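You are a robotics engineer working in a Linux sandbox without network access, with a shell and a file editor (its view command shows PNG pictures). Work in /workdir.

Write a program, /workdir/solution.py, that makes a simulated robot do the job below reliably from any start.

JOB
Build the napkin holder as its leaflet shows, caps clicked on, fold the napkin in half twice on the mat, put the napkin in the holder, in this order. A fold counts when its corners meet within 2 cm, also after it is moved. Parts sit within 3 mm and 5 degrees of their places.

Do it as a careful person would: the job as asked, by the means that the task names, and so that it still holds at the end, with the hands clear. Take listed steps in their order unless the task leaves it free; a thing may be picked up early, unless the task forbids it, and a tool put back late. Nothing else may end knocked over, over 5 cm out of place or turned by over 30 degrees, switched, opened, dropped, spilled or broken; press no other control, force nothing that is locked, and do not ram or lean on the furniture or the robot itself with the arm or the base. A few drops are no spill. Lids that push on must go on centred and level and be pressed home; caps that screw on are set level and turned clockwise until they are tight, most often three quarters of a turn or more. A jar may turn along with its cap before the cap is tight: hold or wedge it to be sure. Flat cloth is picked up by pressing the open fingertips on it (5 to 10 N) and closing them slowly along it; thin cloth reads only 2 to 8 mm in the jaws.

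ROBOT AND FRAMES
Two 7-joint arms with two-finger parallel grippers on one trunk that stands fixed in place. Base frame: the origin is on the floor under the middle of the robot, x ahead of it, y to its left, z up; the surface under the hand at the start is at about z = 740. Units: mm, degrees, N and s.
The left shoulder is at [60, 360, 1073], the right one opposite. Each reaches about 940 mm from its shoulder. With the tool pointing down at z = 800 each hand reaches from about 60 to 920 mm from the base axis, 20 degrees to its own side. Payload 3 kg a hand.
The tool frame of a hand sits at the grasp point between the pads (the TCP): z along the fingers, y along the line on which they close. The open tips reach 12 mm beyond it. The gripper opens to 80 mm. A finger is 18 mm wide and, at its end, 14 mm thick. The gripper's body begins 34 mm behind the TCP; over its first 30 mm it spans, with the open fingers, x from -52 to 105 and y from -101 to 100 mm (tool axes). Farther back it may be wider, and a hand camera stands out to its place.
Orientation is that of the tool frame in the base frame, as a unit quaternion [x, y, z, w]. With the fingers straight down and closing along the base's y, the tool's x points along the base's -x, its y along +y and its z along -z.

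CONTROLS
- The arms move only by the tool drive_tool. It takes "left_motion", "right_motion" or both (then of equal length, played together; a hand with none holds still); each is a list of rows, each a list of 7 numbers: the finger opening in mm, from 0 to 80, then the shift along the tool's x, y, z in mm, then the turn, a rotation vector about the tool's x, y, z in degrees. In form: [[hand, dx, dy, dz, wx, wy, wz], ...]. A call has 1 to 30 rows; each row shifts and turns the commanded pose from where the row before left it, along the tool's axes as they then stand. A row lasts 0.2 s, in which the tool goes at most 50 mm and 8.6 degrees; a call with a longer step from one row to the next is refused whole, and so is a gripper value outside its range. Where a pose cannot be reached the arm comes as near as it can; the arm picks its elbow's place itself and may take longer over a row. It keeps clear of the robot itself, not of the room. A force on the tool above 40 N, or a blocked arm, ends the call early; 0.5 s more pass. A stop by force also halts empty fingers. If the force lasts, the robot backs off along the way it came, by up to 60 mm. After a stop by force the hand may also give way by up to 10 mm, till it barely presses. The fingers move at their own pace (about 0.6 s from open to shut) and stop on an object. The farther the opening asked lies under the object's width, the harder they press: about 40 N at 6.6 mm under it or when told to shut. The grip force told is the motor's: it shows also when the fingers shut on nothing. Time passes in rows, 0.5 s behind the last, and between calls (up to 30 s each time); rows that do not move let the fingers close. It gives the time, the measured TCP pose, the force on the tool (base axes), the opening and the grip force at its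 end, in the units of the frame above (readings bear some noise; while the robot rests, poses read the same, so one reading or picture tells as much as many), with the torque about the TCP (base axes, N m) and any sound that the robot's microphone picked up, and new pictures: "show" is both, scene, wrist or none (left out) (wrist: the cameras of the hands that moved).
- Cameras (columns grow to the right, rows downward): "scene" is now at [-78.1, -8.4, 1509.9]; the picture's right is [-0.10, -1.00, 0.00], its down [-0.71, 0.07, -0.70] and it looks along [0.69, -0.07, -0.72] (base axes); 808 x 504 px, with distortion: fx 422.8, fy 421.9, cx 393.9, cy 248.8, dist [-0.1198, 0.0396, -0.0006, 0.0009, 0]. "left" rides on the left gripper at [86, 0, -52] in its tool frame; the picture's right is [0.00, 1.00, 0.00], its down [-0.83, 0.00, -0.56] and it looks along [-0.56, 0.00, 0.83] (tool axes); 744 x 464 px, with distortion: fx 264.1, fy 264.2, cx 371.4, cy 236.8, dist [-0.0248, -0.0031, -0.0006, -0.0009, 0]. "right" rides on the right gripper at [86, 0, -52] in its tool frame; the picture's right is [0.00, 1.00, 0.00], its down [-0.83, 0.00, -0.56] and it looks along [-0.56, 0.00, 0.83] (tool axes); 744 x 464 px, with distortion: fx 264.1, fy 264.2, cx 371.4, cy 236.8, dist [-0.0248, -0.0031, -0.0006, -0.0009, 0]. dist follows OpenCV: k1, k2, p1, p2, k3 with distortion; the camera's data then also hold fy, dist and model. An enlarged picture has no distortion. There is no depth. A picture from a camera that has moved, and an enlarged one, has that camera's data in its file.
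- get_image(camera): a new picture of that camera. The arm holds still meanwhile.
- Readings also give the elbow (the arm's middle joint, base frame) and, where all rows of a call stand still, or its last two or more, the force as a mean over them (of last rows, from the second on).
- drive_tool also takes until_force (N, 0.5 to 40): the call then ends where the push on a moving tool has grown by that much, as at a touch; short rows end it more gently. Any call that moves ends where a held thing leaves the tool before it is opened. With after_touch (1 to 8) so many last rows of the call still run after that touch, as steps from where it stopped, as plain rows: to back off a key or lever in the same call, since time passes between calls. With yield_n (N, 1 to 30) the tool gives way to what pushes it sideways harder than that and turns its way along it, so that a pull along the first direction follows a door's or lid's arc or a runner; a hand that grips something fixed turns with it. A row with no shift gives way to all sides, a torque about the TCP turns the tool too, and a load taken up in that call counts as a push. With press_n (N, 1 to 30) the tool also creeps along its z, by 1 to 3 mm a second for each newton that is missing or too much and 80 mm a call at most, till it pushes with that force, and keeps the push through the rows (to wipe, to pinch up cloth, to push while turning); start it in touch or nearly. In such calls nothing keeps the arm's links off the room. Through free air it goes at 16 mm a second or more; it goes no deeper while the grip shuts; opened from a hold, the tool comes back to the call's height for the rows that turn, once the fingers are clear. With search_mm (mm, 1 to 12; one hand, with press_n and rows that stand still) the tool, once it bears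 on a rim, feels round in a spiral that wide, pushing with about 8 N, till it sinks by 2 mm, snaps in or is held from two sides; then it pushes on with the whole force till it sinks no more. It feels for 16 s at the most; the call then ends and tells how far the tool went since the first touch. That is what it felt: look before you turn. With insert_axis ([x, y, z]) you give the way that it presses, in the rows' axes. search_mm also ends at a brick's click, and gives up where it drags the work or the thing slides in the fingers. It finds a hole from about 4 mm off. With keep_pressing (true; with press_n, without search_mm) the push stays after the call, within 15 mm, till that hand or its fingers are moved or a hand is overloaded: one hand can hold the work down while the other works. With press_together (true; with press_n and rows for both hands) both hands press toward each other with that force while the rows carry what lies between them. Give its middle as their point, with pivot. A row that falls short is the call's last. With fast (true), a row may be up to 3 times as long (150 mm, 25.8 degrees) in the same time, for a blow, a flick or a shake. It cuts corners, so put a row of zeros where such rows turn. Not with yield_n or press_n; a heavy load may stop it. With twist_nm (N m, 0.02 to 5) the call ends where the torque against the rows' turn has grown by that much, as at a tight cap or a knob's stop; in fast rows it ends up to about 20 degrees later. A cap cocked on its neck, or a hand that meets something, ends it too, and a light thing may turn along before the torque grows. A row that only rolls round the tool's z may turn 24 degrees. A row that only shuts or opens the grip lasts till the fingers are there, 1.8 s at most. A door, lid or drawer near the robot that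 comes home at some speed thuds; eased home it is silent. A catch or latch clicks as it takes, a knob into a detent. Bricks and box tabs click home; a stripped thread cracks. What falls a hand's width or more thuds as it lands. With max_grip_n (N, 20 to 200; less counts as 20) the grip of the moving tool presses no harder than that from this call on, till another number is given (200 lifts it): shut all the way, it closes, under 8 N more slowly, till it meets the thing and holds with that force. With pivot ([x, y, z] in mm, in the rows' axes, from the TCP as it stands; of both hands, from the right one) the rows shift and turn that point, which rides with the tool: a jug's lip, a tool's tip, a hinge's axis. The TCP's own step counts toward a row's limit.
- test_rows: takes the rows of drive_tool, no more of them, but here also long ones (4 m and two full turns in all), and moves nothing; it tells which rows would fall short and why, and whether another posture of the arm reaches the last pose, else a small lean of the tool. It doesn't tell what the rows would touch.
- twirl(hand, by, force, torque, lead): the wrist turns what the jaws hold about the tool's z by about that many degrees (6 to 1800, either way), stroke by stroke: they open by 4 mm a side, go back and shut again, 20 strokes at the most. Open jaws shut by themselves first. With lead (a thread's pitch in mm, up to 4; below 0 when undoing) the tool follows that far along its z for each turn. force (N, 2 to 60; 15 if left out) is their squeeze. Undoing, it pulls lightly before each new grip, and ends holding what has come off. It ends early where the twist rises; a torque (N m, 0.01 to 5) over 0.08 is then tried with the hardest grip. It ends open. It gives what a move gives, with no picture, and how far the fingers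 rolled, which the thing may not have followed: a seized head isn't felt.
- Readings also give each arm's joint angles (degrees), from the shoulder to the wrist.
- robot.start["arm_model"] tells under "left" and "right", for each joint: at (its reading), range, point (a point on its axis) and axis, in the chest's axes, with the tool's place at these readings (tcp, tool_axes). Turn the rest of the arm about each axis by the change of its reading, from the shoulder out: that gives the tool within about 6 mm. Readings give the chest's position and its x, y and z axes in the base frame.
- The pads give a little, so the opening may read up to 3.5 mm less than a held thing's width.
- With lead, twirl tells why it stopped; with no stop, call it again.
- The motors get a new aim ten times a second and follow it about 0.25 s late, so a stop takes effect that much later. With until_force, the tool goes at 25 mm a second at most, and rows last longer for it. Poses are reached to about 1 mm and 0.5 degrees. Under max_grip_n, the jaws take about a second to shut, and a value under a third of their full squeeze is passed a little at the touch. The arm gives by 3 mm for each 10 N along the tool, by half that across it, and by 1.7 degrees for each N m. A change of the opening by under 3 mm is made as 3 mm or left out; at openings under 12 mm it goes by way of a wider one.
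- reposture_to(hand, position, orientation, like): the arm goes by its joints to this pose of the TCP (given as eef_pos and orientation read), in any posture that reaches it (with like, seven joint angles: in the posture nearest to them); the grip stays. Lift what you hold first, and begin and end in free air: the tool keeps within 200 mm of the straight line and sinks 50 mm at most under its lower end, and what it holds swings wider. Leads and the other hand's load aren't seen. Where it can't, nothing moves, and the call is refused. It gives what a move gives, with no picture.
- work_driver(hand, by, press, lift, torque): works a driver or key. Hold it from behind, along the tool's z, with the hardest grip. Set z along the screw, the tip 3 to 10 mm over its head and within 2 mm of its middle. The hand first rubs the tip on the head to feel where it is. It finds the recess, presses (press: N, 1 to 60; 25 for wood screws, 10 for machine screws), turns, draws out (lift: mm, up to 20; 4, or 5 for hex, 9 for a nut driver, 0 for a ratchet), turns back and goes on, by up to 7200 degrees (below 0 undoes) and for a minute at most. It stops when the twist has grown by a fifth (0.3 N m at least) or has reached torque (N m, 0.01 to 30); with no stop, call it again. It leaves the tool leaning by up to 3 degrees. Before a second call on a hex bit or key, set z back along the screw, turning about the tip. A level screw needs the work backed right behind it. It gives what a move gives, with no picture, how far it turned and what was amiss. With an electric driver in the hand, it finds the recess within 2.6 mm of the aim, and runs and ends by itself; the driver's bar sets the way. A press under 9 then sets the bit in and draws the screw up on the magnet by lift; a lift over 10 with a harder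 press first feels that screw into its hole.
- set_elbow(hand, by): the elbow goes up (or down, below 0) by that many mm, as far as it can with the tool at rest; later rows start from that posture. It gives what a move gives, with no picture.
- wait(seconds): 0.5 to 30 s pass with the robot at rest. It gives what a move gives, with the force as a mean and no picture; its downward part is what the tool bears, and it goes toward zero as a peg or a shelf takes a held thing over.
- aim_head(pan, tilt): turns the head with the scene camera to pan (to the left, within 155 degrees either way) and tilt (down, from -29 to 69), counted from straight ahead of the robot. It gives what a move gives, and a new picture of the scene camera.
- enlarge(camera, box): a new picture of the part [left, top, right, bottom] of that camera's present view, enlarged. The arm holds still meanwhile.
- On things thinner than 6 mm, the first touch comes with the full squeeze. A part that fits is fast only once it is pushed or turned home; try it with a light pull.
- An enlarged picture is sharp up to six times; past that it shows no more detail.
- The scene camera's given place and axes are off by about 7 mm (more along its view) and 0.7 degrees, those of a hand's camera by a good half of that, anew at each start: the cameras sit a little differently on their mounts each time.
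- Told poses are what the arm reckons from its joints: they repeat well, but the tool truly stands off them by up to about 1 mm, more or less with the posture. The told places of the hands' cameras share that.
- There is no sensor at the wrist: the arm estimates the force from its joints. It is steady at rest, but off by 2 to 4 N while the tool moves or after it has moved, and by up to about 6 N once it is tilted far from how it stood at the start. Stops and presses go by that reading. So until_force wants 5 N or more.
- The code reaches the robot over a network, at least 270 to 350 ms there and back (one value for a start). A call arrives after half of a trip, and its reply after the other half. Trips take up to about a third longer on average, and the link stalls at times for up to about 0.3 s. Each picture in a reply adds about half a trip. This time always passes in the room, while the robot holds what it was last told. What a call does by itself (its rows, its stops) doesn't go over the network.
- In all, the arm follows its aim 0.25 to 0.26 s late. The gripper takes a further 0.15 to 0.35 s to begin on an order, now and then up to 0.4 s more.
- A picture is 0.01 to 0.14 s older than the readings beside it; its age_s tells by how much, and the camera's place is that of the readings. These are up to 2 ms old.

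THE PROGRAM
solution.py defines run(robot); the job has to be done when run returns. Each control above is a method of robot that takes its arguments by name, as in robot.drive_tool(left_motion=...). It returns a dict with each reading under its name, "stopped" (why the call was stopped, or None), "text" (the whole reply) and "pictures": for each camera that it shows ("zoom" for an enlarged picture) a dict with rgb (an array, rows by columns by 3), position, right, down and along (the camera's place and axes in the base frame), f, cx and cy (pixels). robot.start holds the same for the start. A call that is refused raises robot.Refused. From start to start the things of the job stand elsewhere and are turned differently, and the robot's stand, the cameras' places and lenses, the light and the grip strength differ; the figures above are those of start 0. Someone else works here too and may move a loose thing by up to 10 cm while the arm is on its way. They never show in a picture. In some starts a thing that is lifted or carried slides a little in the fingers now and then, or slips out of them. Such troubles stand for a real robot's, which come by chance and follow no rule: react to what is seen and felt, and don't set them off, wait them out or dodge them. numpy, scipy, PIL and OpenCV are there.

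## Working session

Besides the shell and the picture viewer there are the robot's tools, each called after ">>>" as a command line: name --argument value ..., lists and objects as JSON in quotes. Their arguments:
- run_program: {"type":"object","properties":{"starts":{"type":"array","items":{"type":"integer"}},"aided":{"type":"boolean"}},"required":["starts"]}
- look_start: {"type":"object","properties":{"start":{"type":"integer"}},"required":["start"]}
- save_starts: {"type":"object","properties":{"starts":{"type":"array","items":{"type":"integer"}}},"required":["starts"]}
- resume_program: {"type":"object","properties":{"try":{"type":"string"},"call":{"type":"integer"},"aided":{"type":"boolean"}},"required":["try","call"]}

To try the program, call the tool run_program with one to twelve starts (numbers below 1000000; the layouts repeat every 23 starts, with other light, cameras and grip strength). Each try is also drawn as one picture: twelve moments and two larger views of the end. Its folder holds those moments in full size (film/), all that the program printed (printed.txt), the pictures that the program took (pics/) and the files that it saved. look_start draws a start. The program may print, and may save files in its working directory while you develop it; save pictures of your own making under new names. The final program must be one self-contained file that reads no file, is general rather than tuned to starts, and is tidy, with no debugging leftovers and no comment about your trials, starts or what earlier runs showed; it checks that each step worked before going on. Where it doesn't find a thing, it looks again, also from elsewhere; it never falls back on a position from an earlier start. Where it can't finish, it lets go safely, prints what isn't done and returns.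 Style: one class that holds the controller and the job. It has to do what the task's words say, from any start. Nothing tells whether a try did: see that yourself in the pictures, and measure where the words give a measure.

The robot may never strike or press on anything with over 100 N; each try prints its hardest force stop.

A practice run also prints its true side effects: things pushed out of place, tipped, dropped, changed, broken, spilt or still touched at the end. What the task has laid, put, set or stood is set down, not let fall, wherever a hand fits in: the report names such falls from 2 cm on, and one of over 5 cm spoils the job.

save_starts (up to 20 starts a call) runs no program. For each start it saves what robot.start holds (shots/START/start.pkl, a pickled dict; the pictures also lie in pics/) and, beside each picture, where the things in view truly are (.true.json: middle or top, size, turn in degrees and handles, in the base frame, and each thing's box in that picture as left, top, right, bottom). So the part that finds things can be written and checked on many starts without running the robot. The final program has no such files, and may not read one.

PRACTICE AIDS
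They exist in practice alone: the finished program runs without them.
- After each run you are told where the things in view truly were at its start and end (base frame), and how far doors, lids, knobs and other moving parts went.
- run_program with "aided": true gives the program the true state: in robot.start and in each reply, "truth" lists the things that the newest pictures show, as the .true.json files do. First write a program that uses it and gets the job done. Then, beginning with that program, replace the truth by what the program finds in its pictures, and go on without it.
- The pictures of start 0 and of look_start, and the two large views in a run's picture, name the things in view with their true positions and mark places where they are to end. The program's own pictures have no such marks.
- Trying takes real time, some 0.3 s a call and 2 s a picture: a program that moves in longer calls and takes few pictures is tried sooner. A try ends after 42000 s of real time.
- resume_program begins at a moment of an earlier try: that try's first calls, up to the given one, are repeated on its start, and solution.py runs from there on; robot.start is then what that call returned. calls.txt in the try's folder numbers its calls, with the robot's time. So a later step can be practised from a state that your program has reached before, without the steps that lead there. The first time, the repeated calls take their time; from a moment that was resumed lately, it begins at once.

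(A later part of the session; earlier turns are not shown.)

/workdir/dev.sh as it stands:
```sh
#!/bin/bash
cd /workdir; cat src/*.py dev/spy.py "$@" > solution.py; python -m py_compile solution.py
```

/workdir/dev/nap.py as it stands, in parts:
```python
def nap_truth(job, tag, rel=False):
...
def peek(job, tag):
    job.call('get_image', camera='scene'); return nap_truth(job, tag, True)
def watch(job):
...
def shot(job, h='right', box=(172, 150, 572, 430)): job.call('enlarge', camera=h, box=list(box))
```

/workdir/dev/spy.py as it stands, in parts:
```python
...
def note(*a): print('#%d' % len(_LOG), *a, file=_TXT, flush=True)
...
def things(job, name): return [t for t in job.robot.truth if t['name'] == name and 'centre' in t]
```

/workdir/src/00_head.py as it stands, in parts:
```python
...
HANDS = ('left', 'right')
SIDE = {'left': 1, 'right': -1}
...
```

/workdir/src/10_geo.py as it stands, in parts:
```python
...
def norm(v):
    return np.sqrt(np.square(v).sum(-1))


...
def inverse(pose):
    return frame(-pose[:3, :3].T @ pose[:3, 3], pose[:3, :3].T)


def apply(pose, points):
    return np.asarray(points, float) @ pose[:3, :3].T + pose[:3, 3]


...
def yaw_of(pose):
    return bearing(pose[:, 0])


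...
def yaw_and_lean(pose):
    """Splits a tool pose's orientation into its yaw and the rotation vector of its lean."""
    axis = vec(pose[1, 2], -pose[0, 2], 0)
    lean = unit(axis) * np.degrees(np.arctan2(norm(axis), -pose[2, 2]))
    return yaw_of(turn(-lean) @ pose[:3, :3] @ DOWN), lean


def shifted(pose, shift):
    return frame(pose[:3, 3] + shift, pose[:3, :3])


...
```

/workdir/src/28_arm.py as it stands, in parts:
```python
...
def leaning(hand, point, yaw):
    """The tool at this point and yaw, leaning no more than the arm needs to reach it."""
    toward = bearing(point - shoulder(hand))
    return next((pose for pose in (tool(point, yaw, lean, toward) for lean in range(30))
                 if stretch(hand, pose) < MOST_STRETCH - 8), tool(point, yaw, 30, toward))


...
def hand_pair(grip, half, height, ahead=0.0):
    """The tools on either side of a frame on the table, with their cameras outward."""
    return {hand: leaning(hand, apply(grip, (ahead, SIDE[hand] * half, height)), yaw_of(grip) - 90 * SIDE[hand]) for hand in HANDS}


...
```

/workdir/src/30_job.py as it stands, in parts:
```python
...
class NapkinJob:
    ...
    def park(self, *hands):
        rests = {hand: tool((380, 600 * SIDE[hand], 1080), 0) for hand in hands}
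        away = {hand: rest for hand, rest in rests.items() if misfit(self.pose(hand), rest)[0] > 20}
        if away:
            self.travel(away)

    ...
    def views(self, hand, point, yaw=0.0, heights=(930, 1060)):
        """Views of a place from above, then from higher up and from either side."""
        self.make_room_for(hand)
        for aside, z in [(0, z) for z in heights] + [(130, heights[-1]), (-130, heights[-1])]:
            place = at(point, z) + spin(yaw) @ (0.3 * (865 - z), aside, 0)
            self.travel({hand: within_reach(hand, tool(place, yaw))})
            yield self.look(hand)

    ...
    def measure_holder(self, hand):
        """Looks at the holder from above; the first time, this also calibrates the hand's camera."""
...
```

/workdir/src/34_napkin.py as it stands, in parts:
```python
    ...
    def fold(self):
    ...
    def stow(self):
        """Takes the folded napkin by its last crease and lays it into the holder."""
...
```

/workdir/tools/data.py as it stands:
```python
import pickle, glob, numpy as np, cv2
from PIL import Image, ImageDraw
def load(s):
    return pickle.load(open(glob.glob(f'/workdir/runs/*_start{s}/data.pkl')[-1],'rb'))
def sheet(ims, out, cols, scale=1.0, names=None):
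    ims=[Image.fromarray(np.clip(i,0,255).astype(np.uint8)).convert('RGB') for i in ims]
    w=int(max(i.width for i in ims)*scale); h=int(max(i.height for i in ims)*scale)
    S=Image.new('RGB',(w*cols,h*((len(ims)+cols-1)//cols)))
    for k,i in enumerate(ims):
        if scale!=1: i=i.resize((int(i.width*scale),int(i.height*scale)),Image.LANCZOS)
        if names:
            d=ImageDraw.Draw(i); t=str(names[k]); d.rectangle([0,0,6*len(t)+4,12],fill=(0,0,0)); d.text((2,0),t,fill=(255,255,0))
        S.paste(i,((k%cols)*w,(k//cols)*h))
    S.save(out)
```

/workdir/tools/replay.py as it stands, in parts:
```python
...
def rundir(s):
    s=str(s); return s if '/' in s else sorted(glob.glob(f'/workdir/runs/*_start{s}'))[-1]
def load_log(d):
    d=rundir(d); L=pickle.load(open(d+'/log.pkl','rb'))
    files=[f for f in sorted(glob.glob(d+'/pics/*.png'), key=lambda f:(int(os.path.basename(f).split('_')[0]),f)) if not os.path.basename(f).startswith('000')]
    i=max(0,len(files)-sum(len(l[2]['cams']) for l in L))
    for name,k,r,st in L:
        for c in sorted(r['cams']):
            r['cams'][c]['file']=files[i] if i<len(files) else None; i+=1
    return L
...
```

```bash
cd /workdir && python - <<'E'
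p='src/28_arm.py'; s=open(p).read()
s=s.replace('''    """The tools on either side of a frame on the table, with their cameras outward."""
    return {hand: leaning(hand, apply(grip, (ahead, SIDE[hand] * half, height)), yaw_of(grip) - 90 * SIDE[hand]) for hand in HANDS}
''','''    """The tools on either side of a frame on the table, with their cameras outward; one that leans stands higher."""
    poses = {hand: leaning(hand, apply(grip, (ahead, SIDE[hand] * half, height)), yaw_of(grip) - 90 * SIDE[hand]) for hand in HANDS}
    return {hand: shifted(pose, (0, 0, 0.4 * norm(yaw_and_lean(pose)[1]) * (height < 50))) for hand, pose in poses.items()}
''')
open(p,'w').write(s)
E
cat > dev/m3.py <<'E'
def peeks(job):
    pinch, mp = job.pinch_up, job.move_pair
    def pinch_up(*a): pinch(*a); peek(job, 'pinched')
    def move_pair(st, half, **k):
        mp(st, half, **k)
        tag = {(1, 15): 'hang', (4, 12): 'laid', (2, 8): 'swept'}.get((len(st), k.get('step')))
        if tag: shot(job); peek(job, tag)
    job.pinch_up, job.move_pair = pinch_up, move_pair
def main(job):
    watch(job); peeks(job)
    for hand in HANDS: job.measure_holder(hand)
    job.fold(); job.fold(); job.stow()
    job.park('right'); next(job.views('left', job.holder[:3, 3])); C = nap_truth(job, 'end'); note('  NAP in holder', np.abs(apply(inverse(job.holder), things(job, 'napkin')[0]['corners'])[:, :2]).max())
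E
./dev.sh dev/nap.py dev/m3.py
cat > tools/naps.py <<'E'
"""Compact account of the napkin stages."""
import sys,re,numpy as np
from replay import rundir
for s in sys.argv[1:]:
    out=[]; stage=0
    for l in open(rundir(s)+'/spy.txt'):
        m=re.match(r'#(\d+) +NAP (\w+)(.*) top (\d+) D \[(.*)\]',l)
        if 'TROUBLE' in l or ('STOP' in l and 'as much as' not in l): out.append('!'+l.strip()[:110])
        if 'in holder' in l: out.append('ext%.0f'%float(l.split()[-1]))
        if not m: continue
        n,tag,rest,top,D=m.groups(); D=list(map(int,D.split())); w=re.search(r'w([\d./]+)',rest); C=np.array([list(map(int,c.split(','))) for c in re.findall(r'-?\d+,-?\d+,-?\d+',rest)])
        if tag=='pinched': stage+=1; out.append('\n   #%s P%d w%s'%(n,stage,w.group(1))); continue
        err=max(D) if max(D)<200 or stage>1 else sorted(D)[1]
        if tag=='hang': h=int(re.search(r' h(\d+)',rest).group(1)); out.append('w%s H%s'%(w.group(1),','.join(str(h-c) for c in C[:,2])))
        elif tag in('laid',): out.append('laid %d (%s)'%(err,','.join(str(abs(c)) for c in C[:,0])))
        elif stage: out.append('%s %d t%s'%(tag,err,top))
    print(s,' '.join(out))
E
```

```text
(no output)
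```

>>> run_program --starts '[68,69,70,71,74,81,83,89]' --aided true

```text
start 68: the program ran to its end; ended at 327 s after 128 calls; force stops 0; side effects: none; picture: runs/031_start68/film.png
truly, at the start (base frame, mm): holder middle [552.0, 14.0, 768.0], turned -90.0 degrees; snowflake panel middle [624.0, -185.0, 764.0], turned 7.0 degrees; lettered panel middle [628.0, -221.0, 764.0], turned 7.0 degrees; snowflake panel middle [632.0, -257.0, 764.0], turned 7.0 degrees; lettered panel middle [637.0, -292.0, 764.0], turned 7.0 degrees; snow cap middle [754.0, 8.0, 750.0], turned -136.0 degrees; snow cap middle [736.0, -58.0, 750.0], turned 61.0 degrees; snow cap middle [788.0, -141.0, 750.0], turned -112.0 degrees; snow cap middle [807.0, -232.0, 750.0], turned 27.0 degrees; napkin middle [719.0, 405.0, 741.0], its own corners [[491.0, 471.0, 741.0], [652.0, 180.0, 741.0], [943.0, 346.0, 741.0], [791.0, 623.0, 741.0]], 98% lying open; mat top [710.0, 360.0, 740.0], turned 90.0 degrees; holder top [552.0, 14.0, 748.0], turned 90.0 degrees; panel rest middle [630.0, -239.0, 748.0], turned -83.0 degrees; long snowflake arm middle [585.0, -372.0, 746.0], turned -3.0 degrees; long snowflake arm middle [585.0, -438.0, 746.0], turned 1.0 degrees; long snowflake arm middle [735.0, -372.0, 746.0], turned 3.0 degrees
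truly, at the end (base frame, mm): holder middle [552.0, 14.0, 768.0], turned -90.0 degrees; snowflake panel middle [624.0, -185.0, 764.0], turned 7.0 degrees; lettered panel middle [628.0, -221.0, 764.0], turned 7.0 degrees; snowflake panel middle [632.0, -257.0, 764.0], turned 7.0 degrees; lettered panel middle [637.0, -292.0, 764.0], turned 7.0 degrees; snow cap middle [754.0, 8.0, 750.0], turned -136.0 degrees; snow cap middle [736.0, -58.0, 750.0], turned 61.0 degrees; snow cap middle [788.0, -141.0, 750.0], turned -112.0 degrees; snow cap middle [807.0, -232.0, 750.0], turned 27.0 degrees; napkin middle [540.0, 18.0, 753.0], its own corners [[640.0, -43.0, 756.0], [606.0, -68.0, 750.0], [607.0, -69.0, 749.0], [602.0, -69.0, 750.0]], 26% lying open; mat top [710.0, 360.0, 740.0], turned 90.0 degrees; holder top [552.0, 14.0, 748.0], turned 90.0 degrees; panel rest middle [630.0, -239.0, 748.0], turned -83.0 degrees; long snowflake arm middle [585.0, -570.0, 746.0], turned 3.0 degrees; long snowflake arm middle [585.0, -504.0, 746.0], turned -2.0 degrees; napkin holder leaflet middle [943.0, -39.0, 873.0], turned -90.0 degrees
calls 128 time 326

start 69: the program ran to its end; ended at 255 s after 105 calls; force stops 0; side effects: none; picture: runs/031_start69/film.png
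truly, at the start (base frame, mm): holder middle [559.0, -224.0, 768.0], turned -90.0 degrees; snowflake panel middle [542.0, -397.0, 764.0], turned -5.0 degrees; lettered panel middle [539.0, -433.0, 764.0], turned -5.0 degrees; snowflake panel middle [536.0, -469.0, 764.0], turned -5.0 degrees; lettered panel middle [533.0, -505.0, 764.0], turned -5.0 degrees; snow cap middle [799.0, -343.0, 750.0], turned -120.0 degrees; snow cap middle [808.0, -161.0, 750.0], turned -72.0 degrees; snow cap middle [744.0, -294.0, 750.0], turned -70.0 degrees; snow cap middle [723.0, -126.0, 750.0], turned 54.0 degrees; napkin middle [725.0, 180.0, 741.0], its own corners [[540.0, 328.0, 741.0], [576.0, -4.0, 741.0], [910.0, 40.0, 741.0], [874.0, 356.0, 741.0]], 98% lying open; mat top [710.0, 110.0, 740.0], turned 90.0 degrees; holder top [559.0, -224.0, 748.0], turned 90.0 degrees; panel rest middle [537.0, -451.0, 748.0], turned -95.0 degrees; long snowflake arm middle [585.0, -622.0, 746.0], turned -3.0 degrees
truly, at the end (base frame, mm): holder middle [559.0, -224.0, 768.0], turned -90.0 degrees; snowflake panel middle [542.0, -397.0, 764.0], turned -5.0 degrees; lettered panel middle [539.0, -433.0, 764.0], turned -5.0 degrees; snowflake panel middle [536.0, -469.0, 764.0], turned -5.0 degrees; lettered panel middle [533.0, -505.0, 764.0], turned -5.0 degrees; snow cap middle [799.0, -343.0, 750.0], turned -120.0 degrees; snow cap middle [808.0, -161.0, 750.0], turned -72.0 degrees; snow cap middle [744.0, -294.0, 750.0], turned -70.0 degrees; snow cap middle [723.0, -126.0, 750.0], turned 54.0 degrees; napkin middle [559.0, -234.0, 753.0], its own corners [[632.0, -318.0, 752.0], [607.0, -335.0, 750.0], [604.0, -335.0, 749.0], [605.0, -323.0, 751.0]], 26% lying open;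 mat top [710.0, 110.0, 740.0], turned 90.0 degrees; holder top [559.0, -224.0, 748.0], turned 90.0 degrees; panel rest middle [537.0, -451.0, 748.0], turned -95.0 degrees; long snowflake arm middle [585.0, -622.0, 746.0], turned -3.0 degrees; long snowflake arm middle [585.0, -688.0, 746.0], turned 1.0 degrees; napkin holder leaflet middle [944.0, -315.0, 873.0], turned -90.0 degrees
calls 105 time 254

start 70: the program ran to its end; ended at 298 s after 117 calls; force stops 0; side effects: none; picture: runs/031_start70/film.png
truly, at the start (base frame, mm): holder middle [623.0, 5.0, 768.0], turned -85.0 degrees; snowflake panel middle [591.0, -191.0, 764.0], turned -7.0 degrees; lettered panel middle [587.0, -227.0, 764.0], turned -7.0 degrees; snowflake panel middle [582.0, -263.0, 764.0], turned -7.0 degrees; lettered panel middle [578.0, -299.0, 764.0], turned -7.0 degrees; snow cap middle [791.0, -140.0, 750.0], turned -171.0 degrees; snow cap middle [801.0, 12.0, 750.0], turned -178.0 degrees; snow cap middle [788.0, -36.0, 750.0], turned -100.0 degrees; snow cap middle [792.0, -245.0, 750.0], turned 100.0 degrees; napkin middle [692.0, 365.0, 741.0], its own corners [[490.0, 489.0, 741.0], [567.0, 164.0, 741.0], [893.0, 248.0, 741.0], [818.0, 558.0, 741.0]], 98% lying open; mat top [710.0, 360.0, 740.0], turned 90.0 degrees; holder top [623.0, 5.0, 748.0], turned 95.0 degrees; panel rest middle [584.0, -245.0, 748.0], turned -97.0 degrees; long snowflake arm middle [585.0, -372.0, 746.0], turned -3.0 degrees; long snowflake arm middle [585.0, -438.0, 746.0], turned 1.0 degrees; long snowflake arm middle [735.0, -372.0, 746.0], turned 3.0 degrees
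truly, at the end (base frame, mm): holder middle [623.0, 5.0, 768.0], turned -85.0 degrees; snowflake panel middle [591.0, -191.0, 764.0], turned -7.0 degrees; lettered panel middle [587.0, -227.0, 764.0], turned -7.0 degrees; snowflake panel middle [582.0, -263.0, 764.0], turned -7.0 degrees; lettered panel middle [578.0, -299.0, 764.0], turned -7.0 degrees; snow cap middle [791.0, -140.0, 750.0], turned -171.0 degrees; snow cap middle [801.0, 12.0, 750.0], turned -178.0 degrees; snow cap middle [788.0, -36.0, 750.0], turned -100.0 degrees; snow cap middle [792.0, -245.0, 750.0], turned 100.0 degrees; napkin middle [627.0, 5.0, 752.0], its own corners [[712.0, -67.0, 751.0], [708.0, -76.0, 749.0], [696.0, -85.0, 749.0], [688.0, -78.0, 751.0]], 25% lying open; mat top [710.0, 360.0, 740.0], turned 90.0 degrees; holder top [623.0, 5.0, 748.0], turned 95.0 degrees; panel rest middle [584.0, -245.0, 748.0], turned -97.0 degrees; napkin holder leaflet middle [948.0, -42.0, 873.0], turned -90.0 degrees; long snowflake arm middle [585.0, -570.0, 746.0], turned 3.0 degrees; long snowflake arm middle [585.0, -504.0, 746.0], turned -2.0 degrees
calls 117 time 298

start 71: the program ran to its end; ended at 274 s after 100 calls; force stops 0; side effects: plaid napkin is still touched; picture: runs/031_start71/film.png
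truly, at the start (base frame, mm): holder middle [652.0, -169.0, 768.0], turned -93.0 degrees; snowflake panel middle [558.0, -382.0, 764.0], turned 32.0 degrees; lettered panel middle [577.0, -412.0, 764.0], turned 32.0 degrees; snowflake panel middle [596.0, -442.0, 764.0], turned 32.0 degrees; lettered panel middle [616.0, -473.0, 764.0], turned 32.0 degrees; snow cap middle [818.0, -60.0, 750.0], turned 67.0 degrees; snow cap middle [816.0, -185.0, 750.0], turned -79.0 degrees; snow cap middle [755.0, -360.0, 750.0], turned 159.0 degrees; snow cap middle [797.0, -477.0, 750.0], turned 21.0 degrees; napkin middle [695.0, 201.0, 741.0], its own corners [[529.0, 369.0, 741.0], [525.0, 36.0, 741.0], [861.0, 38.0, 741.0], [864.0, 357.0, 741.0]], 98% lying open; mat top [710.0, 160.0, 740.0], turned 90.0 degrees; holder top [652.0, -169.0, 748.0], turned 87.0 degrees; panel rest middle [587.0, -427.0, 748.0], turned -58.0 degrees; long snowflake arm middle [585.0, -572.0, 746.0], turned -3.0 degrees; long snowflake arm middle [585.0, -638.0, 746.0], turned 1.0 degrees
truly, at the end (base frame, mm): holder middle [652.0, -169.0, 768.0], turned -93.0 degrees; snowflake panel middle [558.0, -382.0, 764.0], turned 32.0 degrees; lettered panel middle [577.0, -412.0, 764.0], turned 32.0 degrees; snowflake panel middle [596.0, -442.0, 764.0], turned 32.0 degrees; lettered panel middle [616.0, -473.0, 764.0], turned 32.0 degrees; snow cap middle [818.0, -60.0, 750.0], turned 67.0 degrees; snow cap middle [816.0, -185.0, 750.0], turned -79.0 degrees; snow cap middle [755.0, -360.0, 750.0], turned 159.0 degrees; snow cap middle [797.0, -477.0, 750.0], turned 21.0 degrees; napkin middle [628.0, -170.0, 757.0], its own corners [[582.0, -66.0, 749.0], [559.0, -91.0, 751.0], [544.0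, -107.0, 749.0], [550.0, -94.0, 749.0]], 22% lying open; mat top [710.0, 160.0, 740.0], turned 90.0 degrees; holder top [652.0, -169.0, 748.0], turned 87.0 degrees; panel rest middle [587.0, -427.0, 748.0], turned -58.0 degrees; napkin holder leaflet middle [944.0, -265.0, 873.0], turned -90.0 degrees; long snowflake arm middle [735.0, -572.0, 746.0], turned 3.0 degrees; long snowflake arm middle [585.0, -572.0, 746.0], turned -3.0 degrees
ob.run)(job)
    ~~~~~~~~~~~~~~~~~~~~~~~~~~~~~~~~~~~~~~~~~~~~~~~~^^^^^
  File "solution.py", line 1586, in main
    job.fold(); job.fold(); job.stow()
                            ~~~~~~~~^^
  File "solution.py", line 1487, in stow
    self.lay_cloth(release, half, way, CARRY)
    ~~~~~~~~~~~~~~^^^^^^^^^^^^^^^^^^^^^^^^^^^
  File "solution.py", line 1452, in lay_cloth
    self.move_pair(path[1:], half, step=12)
    ~~~~~~~~~~~~~~^^^^^^^^^^^^^^^^^^^^^^^^^
  File "solution.py", line 1579, in move_pair
    mp(st, half, **k)
    ~~^^^^^^^^^^^^^^^
  File "solution.py", line 1439, in move_pair
    self.move({hand: [pair[hand] for pair in pairs] for hand in HANDS}, **options)
    ~~~~~~~~~^^^^^^^^^^^^^^^^^^^^^^^^^^^^^^^^^^^^^^^^^^^^^^^^^^^^^^^^^^^^^^^^^^^^^
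  File "solution.py", line 825, in move
    raise Trouble('a hand fell short of its goal')
<run_path>.Trouble: a hand fell short of its goal

calls 100 time 274

start 74: the program ran to its end; ended at 302 s after 103 calls; force stops 0; side effects: none; picture: runs/031_start74/film.png
truly, at the start (base frame, mm): holder middle [647.0, -97.0, 768.0], turned -84.0 degrees; snowflake panel middle [649.0, -290.0, 764.0], turned -9.0 degrees; lettered panel middle [643.0, -326.0, 764.0], turned -9.0 degrees; snowflake panel middle [638.0, -361.0, 764.0], turned -9.0 degrees; lettered panel middle [632.0, -397.0, 764.0], turned -9.0 degrees; snow cap middle [814.0, -24.0, 750.0], turned -109.0 degrees; snow cap middle [816.0, 42.0, 750.0], turned -106.0 degrees; snow cap middle [813.0, -125.0, 750.0], turned -93.0 degrees; snow cap middle [798.0, -356.0, 750.0], turned 149.0 degrees; napkin middle [652.0, 278.0, 741.0], its own corners [[496.0, 456.0, 741.0], [472.0, 123.0, 741.0], [808.0, 105.0, 741.0], [831.0, 424.0, 741.0]], 98% lying open; mat top [710.0, 260.0, 740.0], turned 90.0 degrees; holder top [647.0, -97.0, 748.0], turned 96.0 degrees; panel rest middle [640.0, -344.0, 748.0], turned -99.0 degrees; long snowflake arm middle [585.0, -472.0, 746.0], turned -3.0 degrees
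truly, at the end (base frame, mm): holder middle [647.0, -97.0, 768.0], turned -84.0 degrees; snowflake panel middle [649.0, -290.0, 764.0], turned -9.0 degrees; lettered panel middle [643.0, -326.0, 764.0], turned -9.0 degrees; snowflake panel middle [638.0, -361.0, 764.0], turned -9.0 degrees; lettered panel middle [632.0, -397.0, 764.0], turned -9.0 degrees; snow cap middle [814.0, -24.0, 750.0], turned -109.0 degrees; snow cap middle [816.0, 42.0, 750.0], turned -106.0 degrees; snow cap middle [813.0, -125.0, 750.0], turned -93.0 degrees; napkin middle [627.0, -94.0, 751.0], its own corners [[522.0, -164.0, 750.0], [553.0, -170.0, 750.0], [571.0, -181.0, 751.0], [542.0, -171.0, 749.0]], 29% lying open; mat top [710.0, 260.0, 740.0], turned 90.0 degrees; holder top [647.0, -97.0, 748.0], turned 96.0 degrees; panel rest middle [640.0, -344.0, 748.0], turned -99.0 degrees; napkin holder leaflet middle [944.0, -165.0, 873.0], turned -90.0 degrees; long snowflake arm middle [735.0, -472.0, 746.0], turned 3.0 degrees; long snowflake arm middle [585.0, -472.0, 746.0], turned -3.0 degrees; long snowflake arm middle [735.0, -538.0, 746.0], turned -2.0 degrees
 NapkinJob.run)(job)
    ~~~~~~~~~~~~~~~~~~~~~~~~~~~~~~~~~~~~~~~~~~~~~~~~^^^^^
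  File "solution.py", line 1586, in main
    job.fold(); job.fold(); job.stow()
                            ~~~~~~~~^^
  File "solution.py", line 1487, in stow
    self.lay_cloth(release, half, way, CARRY)
    ~~~~~~~~~~~~~~^^^^^^^^^^^^^^^^^^^^^^^^^^^
  File "solution.py", line 1454, in lay_cloth
    self.move_pair(sweep, half, step=8)
    ~~~~~~~~~~~~~~^^^^^^^^^^^^^^^^^^^^^
  File "solution.py", line 1579, in move_pair
    mp(st, half, **k)
    ~~^^^^^^^^^^^^^^^
  File "solution.py", line 1439, in move_pair
    self.move({hand: [pair[hand] for pair in pairs] for hand in HANDS}, **options)
    ~~~~~~~~~^^^^^^^^^^^^^^^^^^^^^^^^^^^^^^^^^^^^^^^^^^^^^^^^^^^^^^^^^^^^^^^^^^^^^
  File "solution.py", line 825, in move
    raise Trouble('a hand fell short of its goal')
<run_path>.Trouble: a hand fell short of its goal

calls 103 time 302

start 81: the program ran to its end; ended at 308 s after 118 calls; force stops 0; side effects: plaid napkin is still touched; picture: runs/031_start81/film.png
truly, at the start (base frame, mm): holder middle [615.0, -286.0, 768.0], turned 86.0 degrees; snowflake panel middle [530.0, -482.0, 764.0], turned -18.0 degrees; lettered panel middle [519.0, -516.0, 764.0], turned -18.0 degrees; snowflake panel middle [508.0, -550.0, 764.0], turned -18.0 degrees; lettered panel middle [497.0, -584.0, 764.0], turned -18.0 degrees; snow cap middle [782.0, -181.0, 750.0], turned -86.0 degrees; snow cap middle [780.0, -229.0, 750.0], turned -61.0 degrees; snow cap middle [799.0, -310.0, 750.0], turned -96.0 degrees; snow cap middle [797.0, -432.0, 750.0], turned 54.0 degrees; napkin middle [750.0, 98.0, 741.0], its own corners [[564.0, 245.0, 741.0], [601.0, -86.0, 741.0], [935.0, -42.0, 741.0], [899.0, 274.0, 741.0]], 98% lying open; mat top [710.0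, 60.0, 740.0], turned 90.0 degrees; holder top [615.0, -286.0, 748.0], turned -94.0 degrees; panel rest middle [514.0, -533.0, 748.0], turned -108.0 degrees; long snowflake arm middle [585.0, -672.0, 746.0], turned -3.0 degrees; long snowflake arm middle [585.0, -738.0, 746.0], turned 1.0 degrees
truly, at the end (base frame, mm): holder middle [615.0, -286.0, 768.0], turned 86.0 degrees; snowflake panel middle [530.0, -482.0, 764.0], turned -18.0 degrees; lettered panel middle [519.0, -516.0, 764.0], turned -18.0 degrees; snowflake panel middle [508.0, -550.0, 764.0], turned -18.0 degrees; lettered panel middle [497.0, -584.0, 764.0], turned -18.0 degrees; snow cap middle [782.0, -181.0, 750.0], turned -86.0 degrees; snow cap middle [780.0, -229.0, 750.0], turned -61.0 degrees; snow cap middle [799.0, -310.0, 750.0], turned -96.0 degrees; snow cap middle [797.0, -432.0, 750.0], turned 54.0 degrees; napkin middle [387.0, -604.0, 975.0], its own corners [[396.0, -643.0, 863.0], [390.0, -600.0, 873.0], [377.0, -615.0, 862.0], [404.0, -625.0, 866.0]], 11% lying open; mat top [710.0, 60.0, 740.0], turned 90.0 degrees; holder top [615.0, -286.0, 748.0], turned -94.0 degrees; panel rest middle [514.0, -533.0, 748.0], turned -108.0 degrees; long snowflake arm middle [585.0, -672.0, 746.0], turned -3.0 degrees; napkin holder leaflet middle [944.0, -365.0, 873.0], turned -90.0 degrees; long snowflake arm middle [585.0, -738.0, 746.0], turned 1.0 degrees
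calls 118 time 308

start 83: the program ran to its end; ended at 311 s after 111 calls; force stops 0; side effects: plaid napkin is still touched; picture: runs/031_start83/film.png
truly, at the start (base frame, mm): holder middle [559.0, -82.0, 768.0], turned -89.0 degrees; snowflake panel middle [642.0, -272.0, 764.0], turned -12.0 degrees; lettered panel middle [635.0, -307.0, 764.0], turned -12.0 degrees; snowflake panel middle [627.0, -343.0, 764.0], turned -12.0 degrees; lettered panel middle [620.0, -378.0, 764.0], turned -12.0 degrees; snow cap middle [728.0, -23.0, 750.0], turned -96.0 degrees; snow cap middle [792.0, -44.0, 750.0], turned 73.0 degrees; snow cap middle [817.0, -157.0, 750.0], turned -86.0 degrees; snow cap middle [785.0, -285.0, 750.0], turned -114.0 degrees; napkin middle [763.0, 321.0, 741.0], its own corners [[564.0, 449.0, 741.0], [633.0, 123.0, 741.0], [961.0, 199.0, 741.0], [894.0, 511.0, 741.0]], 98% lying open; mat top [710.0, 260.0, 740.0], turned 90.0 degrees; holder top [559.0, -82.0, 748.0], turned 91.0 degrees; panel rest middle [631.0, -325.0, 748.0], turned -102.0 degrees; long snowflake arm middle [585.0, -472.0, 746.0], turned -3.0 degrees; long snowflake arm middle [585.0, -538.0, 746.0], turned 1.0 degrees; long snowflake arm middle [735.0, -472.0, 746.0], turned 3.0 degrees
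truly, at the end (base frame, mm): holder middle [559.0, -82.0, 768.0], turned -89.0 degrees; snowflake panel middle [642.0, -272.0, 764.0], turned -12.0 degrees; lettered panel middle [635.0, -307.0, 764.0], turned -12.0 degrees; snowflake panel middle [627.0, -343.0, 764.0], turned -12.0 degrees; lettered panel middle [620.0, -378.0, 764.0], turned -12.0 degrees; snow cap middle [728.0, -23.0, 750.0], turned -96.0 degrees; snow cap middle [792.0, -44.0, 750.0], turned 73.0 degrees; snow cap middle [817.0, -157.0, 750.0], turned -86.0 degrees; snow cap middle [785.0, -285.0, 750.0], turned -114.0 degrees; napkin middle [700.0, -85.0, 934.0], its own corners [[710.0, -144.0, 845.0], [710.0, -180.0, 883.0], [705.0, -186.0, 883.0], [713.0, -165.0, 885.0]], 7% lying open; mat top [710.0, 260.0, 740.0], turned 90.0 degrees; holder top [559.0, -82.0, 748.0], turned 91.0 degrees; napkin holder leaflet middle [949.0, -133.0, 873.0], turned -90.0 degrees; panel rest middle [631.0, -325.0, 748.0], turned -102.0 degrees; long snowflake arm middle [585.0, -472.0, 746.0], turned -3.0 degrees
~~~~^^
  File "solution.py", line 1486, in stow
    self.lift_cloth(grip, half, release @ frame((way * CARRY.path[0][0], 0, 0)))
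    ~~~~~~~~~~~~~~~^^^^^^^^^^^^^^^^^^^^^^^^^^^^^^^^^^^^^^^^^^^^^^^^^^^^^^^^^^^^^
  File "solution.py", line 1445, in lift_cloth
    self.move_pair([(motion @ grip, 0, 250) for motion in motions[1:]], half, step=18, tolerance=6)
    ~~~~~~~~~~~~~~^^^^^^^^^^^^^^^^^^^^^^^^^^^^^^^^^^^^^^^^^^^^^^^^^^^^^^^^^^^^^^^^^^^^^^^^^^^^^^^^^
  File "solution.py", line 1579, in move_pair
    mp(st, half, **k)
    ~~^^^^^^^^^^^^^^^
  File "solution.py", line 1439, in move_pair
    self.move({hand: [pair[hand] for pair in pairs] for hand in HANDS}, **options)
    ~~~~~~~~~^^^^^^^^^^^^^^^^^^^^^^^^^^^^^^^^^^^^^^^^^^^^^^^^^^^^^^^^^^^^^^^^^^^^^
  File "solution.py", line 825, in move
    raise Trouble('a hand fell short of its goal')
<run_path>.Trouble: a hand fell short of its goal

calls 111 time 311

start 89: the program ran to its end; ended at 351 s after 130 calls; force stops 0; side effects: none; picture: runs/031_start89/film.png
truly, at the start (base frame, mm): holder middle [583.0, -13.0, 768.0], turned -89.0 degrees; snowflake panel middle [632.0, -189.0, 764.0], turned -1.0 degrees; lettered panel middle [632.0, -225.0, 764.0], turned -1.0 degrees; snowflake panel middle [631.0, -261.0, 764.0], turned -1.0 degrees; lettered panel middle [631.0, -297.0, 764.0], turned -1.0 degrees; snow cap middle [798.0, -160.0, 750.0], turned -34.0 degrees; snow cap middle [748.0, 88.0, 750.0], turned -34.0 degrees; snow cap middle [804.0, -2.0, 750.0], turned -66.0 degrees; snow cap middle [756.0, -130.0, 750.0], turned -89.0 degrees; napkin middle [740.0, 377.0, 741.0], its own corners [[532.0, 490.0, 741.0], [624.0, 170.0, 741.0], [946.0, 269.0, 741.0], [857.0, 575.0, 741.0]], 98% lying open; mat top [710.0, 360.0, 740.0], turned 90.0 degrees; holder top [583.0, -13.0, 748.0], turned 91.0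 degrees; panel rest middle [632.0, -243.0, 748.0], turned -91.0 degrees; long snowflake arm middle [585.0, -372.0, 746.0], turned -3.0 degrees; long snowflake arm middle [735.0, -372.0, 746.0], turned 3.0 degrees; long snowflake arm middle [585.0, -438.0, 746.0], turned 1.0 degrees
truly, at the end (base frame, mm): holder middle [583.0, -13.0, 768.0], turned -89.0 degrees; snowflake panel middle [632.0, -189.0, 764.0], turned -1.0 degrees; lettered panel middle [632.0, -225.0, 764.0], turned -1.0 degrees; snowflake panel middle [631.0, -261.0, 764.0], turned -1.0 degrees; lettered panel middle [631.0, -297.0, 764.0], turned -1.0 degrees; snow cap middle [798.0, -160.0, 750.0], turned -34.0 degrees; snow cap middle [748.0, 88.0, 750.0], turned -34.0 degrees; snow cap middle [804.0, -2.0, 750.0], turned -66.0 degrees; snow cap middle [756.0, -130.0, 750.0], turned -89.0 degrees; napkin middle [571.0, -12.0, 755.0], its own corners [[663.0, -85.0, 750.0], [646.0, -89.0, 749.0], [639.0, -92.0, 749.0], [639.0, -94.0, 751.0]], 24% lying open; mat top [710.0, 360.0, 740.0], turned 90.0 degrees; holder top [583.0, -13.0, 748.0], turned 91.0 degrees; panel rest middle [632.0, -243.0, 748.0], turned -91.0 degrees; napkin holder leaflet middle [944.0, -65.0, 873.0], turned -90.0 degrees; long snowflake arm middle [585.0, -570.0, 746.0], turned 3.0 degrees; long snowflake arm middle [585.0, -372.0, 746.0], turned -3.0 degrees
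calls 130 time 350
```

```bash
cd /workdir/tools; python naps.py 68 69 70 71 74 81 83 89; grep -B4 TROUBLE ../runs/031_start71/spy.txt | cut -c1-150; python - <<'E'
from replay import *
for s in (71,74,83):
    L=load_log(s); r=[l[2] for l in L if l[0]=='drive_tool'][-1]; print(s,[x for x in r['text'].split('\n') if ':' not in x[:24]][:3], r['left_joint angles'], r['right_joint angles'])
E
```

```text
68 
   #32 P1 w2.2/2.2 w2.2/2.2 H165,157,158,164 laid 7 (148,150,151,150) swept 7 t14 see1 7 t14 see1 7 t12 !#66 pinch_up>pinch_up press_n=8 l [523.0, 345.1, 754.2] w4.3 F[-1, -1, 0] r [522.8, 212.7, 755.1] w4.7 F[0, -2 
   #67 P2 w4.3/4.7 w2.9/2.9 H154,141,138,130 laid 54 (160,130,123,131) swept 52 t19 see2 52 t19 see2 52 t19 see2 52 t19 see2 52 t19 !#108 pinch_up>pinch_up press_n=8 l [535.1, 342.9, 754.9] w19.8 F[-2, 0, 3] r [548.1, 202.6, 755.7] w19.1 F[-1, 
   #109 P3 w19.8/19.1 w4.7/4.7 H142,110,110,108 laid 43 (131,97,98,96) swept 46 t39 end 46 t39 ext94
69 
   #32 P1 w2.2/2.5 w2.2/2.5 H164,165,165,164 laid 7 (148,149,152,151) swept 7 t14 see1 7 t14 see1 7 t13 
   #65 P2 w3.1/3.1 w3.1/3.1 H155,148,146,143 laid 29 (146,129,123,131) swept 29 t18 see2 29 t18 
   #88 P3 w3.1/12.9 w2.8/12.9 H130,111,107,109 laid 30 (120,99,96,99) swept 33 t33 end 33 t33 ext112
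70 
   #31 P1 w2.0/2.2 w2.0/2.0 H166,153,151,165 laid 7 (148,149,151,149) swept 7 t4 see1 7 t4 see1 6 t4 
   #67 P2 w2.9/3.1 w2.9/2.9 H150,134,136,125 laid 28 (151,130,125,130) swept 28 t20 see2 28 t20 see2 28 t20 
   #98 P3 w3.1/3.8 w3.1/3.8 H129,126,114,105 laid 25 (114,111,97,94) swept 26 t33 end 26 t33 ext96
71 
   #20 P1 w2.1/2.3 w2.1/2.3 H164,164,164,163 laid 9 (151,151,146,145) swept 9 t14 see1 9 t14 see1 9 t12 
   #54 P2 w2.6/2.6 w2.6/2.6 H145,146,153,153 laid 45 (112,134,149,140) swept 45 t32 see2 45 t32 see2 45 t32 see2 45 t32 see2 45 t32 !#90 pinch_up>pinch_up press_n=8 l [661.2, 152.5, 756.1] w11.7 F[-1, 0, 0] r [666.7, 18.5, 756.5] w13.3 F[0, 0, 
   #91 P3 w11.7/13.3 w3.9/2.9 H113,130,148,141 !#100    TROUBLE a hand fell short of its goal
74 
   #20 P1 w2.0/2.3 w2.0/2.3 H164,161,162,163 laid 24 (148,132,149,150) swept 24 t12 see1 24 t12 see1 25 t11 
   #53 P2 w3.0/3.3 w3.0/3.3 H155,137,147,142 laid 28 (148,134,134,122) swept 29 t22 see2 29 t22 see2 29 t22 see2 29 t22 see2 29 t22 
   #90 P3 w3.3/3.3 w3.0/3.3 H157,143,127,157 laid 54 (164,134,118,145) !#103    TROUBLE a hand fell short of its goal
81 
   #30 P1 w2.2/2.2 w2.2/2.2 H164,165,164,164 laid 7 (151,152,146,148) swept 7 t11 see1 7 t11 see1 6 t10 
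   #63 P2 w3.6/2.9 w3.6/2.9 H146,148,148,144 laid 12 (125,135,133,126) swept 12 t23 see2 12 t23 see2 12 t23 see2 12 t23 see2 12 t23 
   #101 P3 w7.6/3.6 w7.2/3.2 H131,130,129,124 laid 22 (100,115,110,98) swept 20 t66 end 46 t347 ext376
83 
   #31 P1 w2.2/2.2 w2.2/2.2 H166,165,164,165 laid 6 (148,150,151,150) swept 6 t14 see1 6 t14 see1 6 t13 
   #64 P2 w3.5/3.2 w3.2/3.2 H154,145,145,141 laid 51 (163,130,125,131) swept 51 t18 see2 51 t18 see2 51 t18 see2 51 t18 see2 51 t18 
   #107 P3 w4.5/14.4 !#111    TROUBLE a hand fell short of its goal
89 
   #41 P1 w2.1/2.1 w2.1/2.1 H164,157,156,165 laid 6 (146,148,150,149) swept 7 t13 see1 7 t13 see1 8 t11 !#73 pinch_up>pinch_up press_n=8 l [489.1, 354.2, 753.5] w4.5 F[0, -1, 3] r [512.0, 223.8, 754.2] w5.0 F[3, 0,  
   #74 P2 w4.5/5.0 w2.9/3.0 H153,140,138,130 laid 28 (148,127,123,127) swept 30 t21 see2 30 t21 see2 30 t21 see2 30 t21 see2 30 t21 
   #113 P3 w3.5/7.5 w3.4/7.2 H128,111,112,104 laid 27 (120,101,94,98) swept 26 t44 end 26 t40 ext85
#97 stow>lay_cloth  l [519.8, -93.1, 898.5] w3.9 F[0, -3, -1] r [511.8, -228.2, 898.2] w2.9 F[0, 1, -1]
#98 move_pair>move_pair  l [637.1, -99.7, 807.9] w3.9 F[-1, -1, 0] r [636.1, -234.6, 802.1] w2.9 F[0, 2, -1]
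#99 move_pair>move_pair  l [670.8, -101.8, 781.9] w3.9 F[-1, 0, 1] r [674.4, -237.5, 774.0] w2.9 F[-1, 1, 1]
#100 move_pair>move_pair  l [673.8, -101.7, 779.7] w3.9 F[-1, 0, 2] r [677.7, -237.9, 771.6] w2.9 F[0, 1, 1]
#100    TROUBLE a hand fell short of its goal
71 ['left hand out of reach, approached as far as the arm can: row 1 (row 1: the arm would meet the other arm; short by 9.0 mm and 0.0 degrees)', "left joints allow a turn about the tool's z of: [170.0, 0.0]", "right joints allow a turn about the tool's z of: [0.0, -160.0]"] [4.5, 84.1, 66.3, 59.1, -72.3, 72.5, -33.7] [15.7, 40.6, -4.6, 107.4, 6.1, 32.2, -80.2]
74 ['left hand out of reach, approached as far as the arm can: row 1 (row 1: the arm would meet the other arm; short by 5.0 mm and 0.0 degrees)', "left joints allow a turn about the tool's z of: [180.0, -140.0]", "right joints allow a turn about the tool's z of: [0.0, -150.0]"] [-9.8, 91.4, 80.0, 68.8, -87.6, 80.2, -25.3] [29.5, 47.0, -14.0, 93.2, 15.1, 41.6, -87.6]
83 ['left hand out of reach, approached as far as the arm can: row 1 (row 1: joint 1 at its end (1 is at the shoulder); short by 18.0 mm and 1.0 degrees)', "left joints allow a turn about the tool's z of: [170.0, -150.0]", "right joints allow a turn about the tool's z of: [150.0, -130.0]"] [163.8, -76.9, -88.4, 74.1, -77.7, 94.8, -31.7] [52.4, 32.4, -41.4, 94.0, 23.2, 62.7, -86.6]
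```

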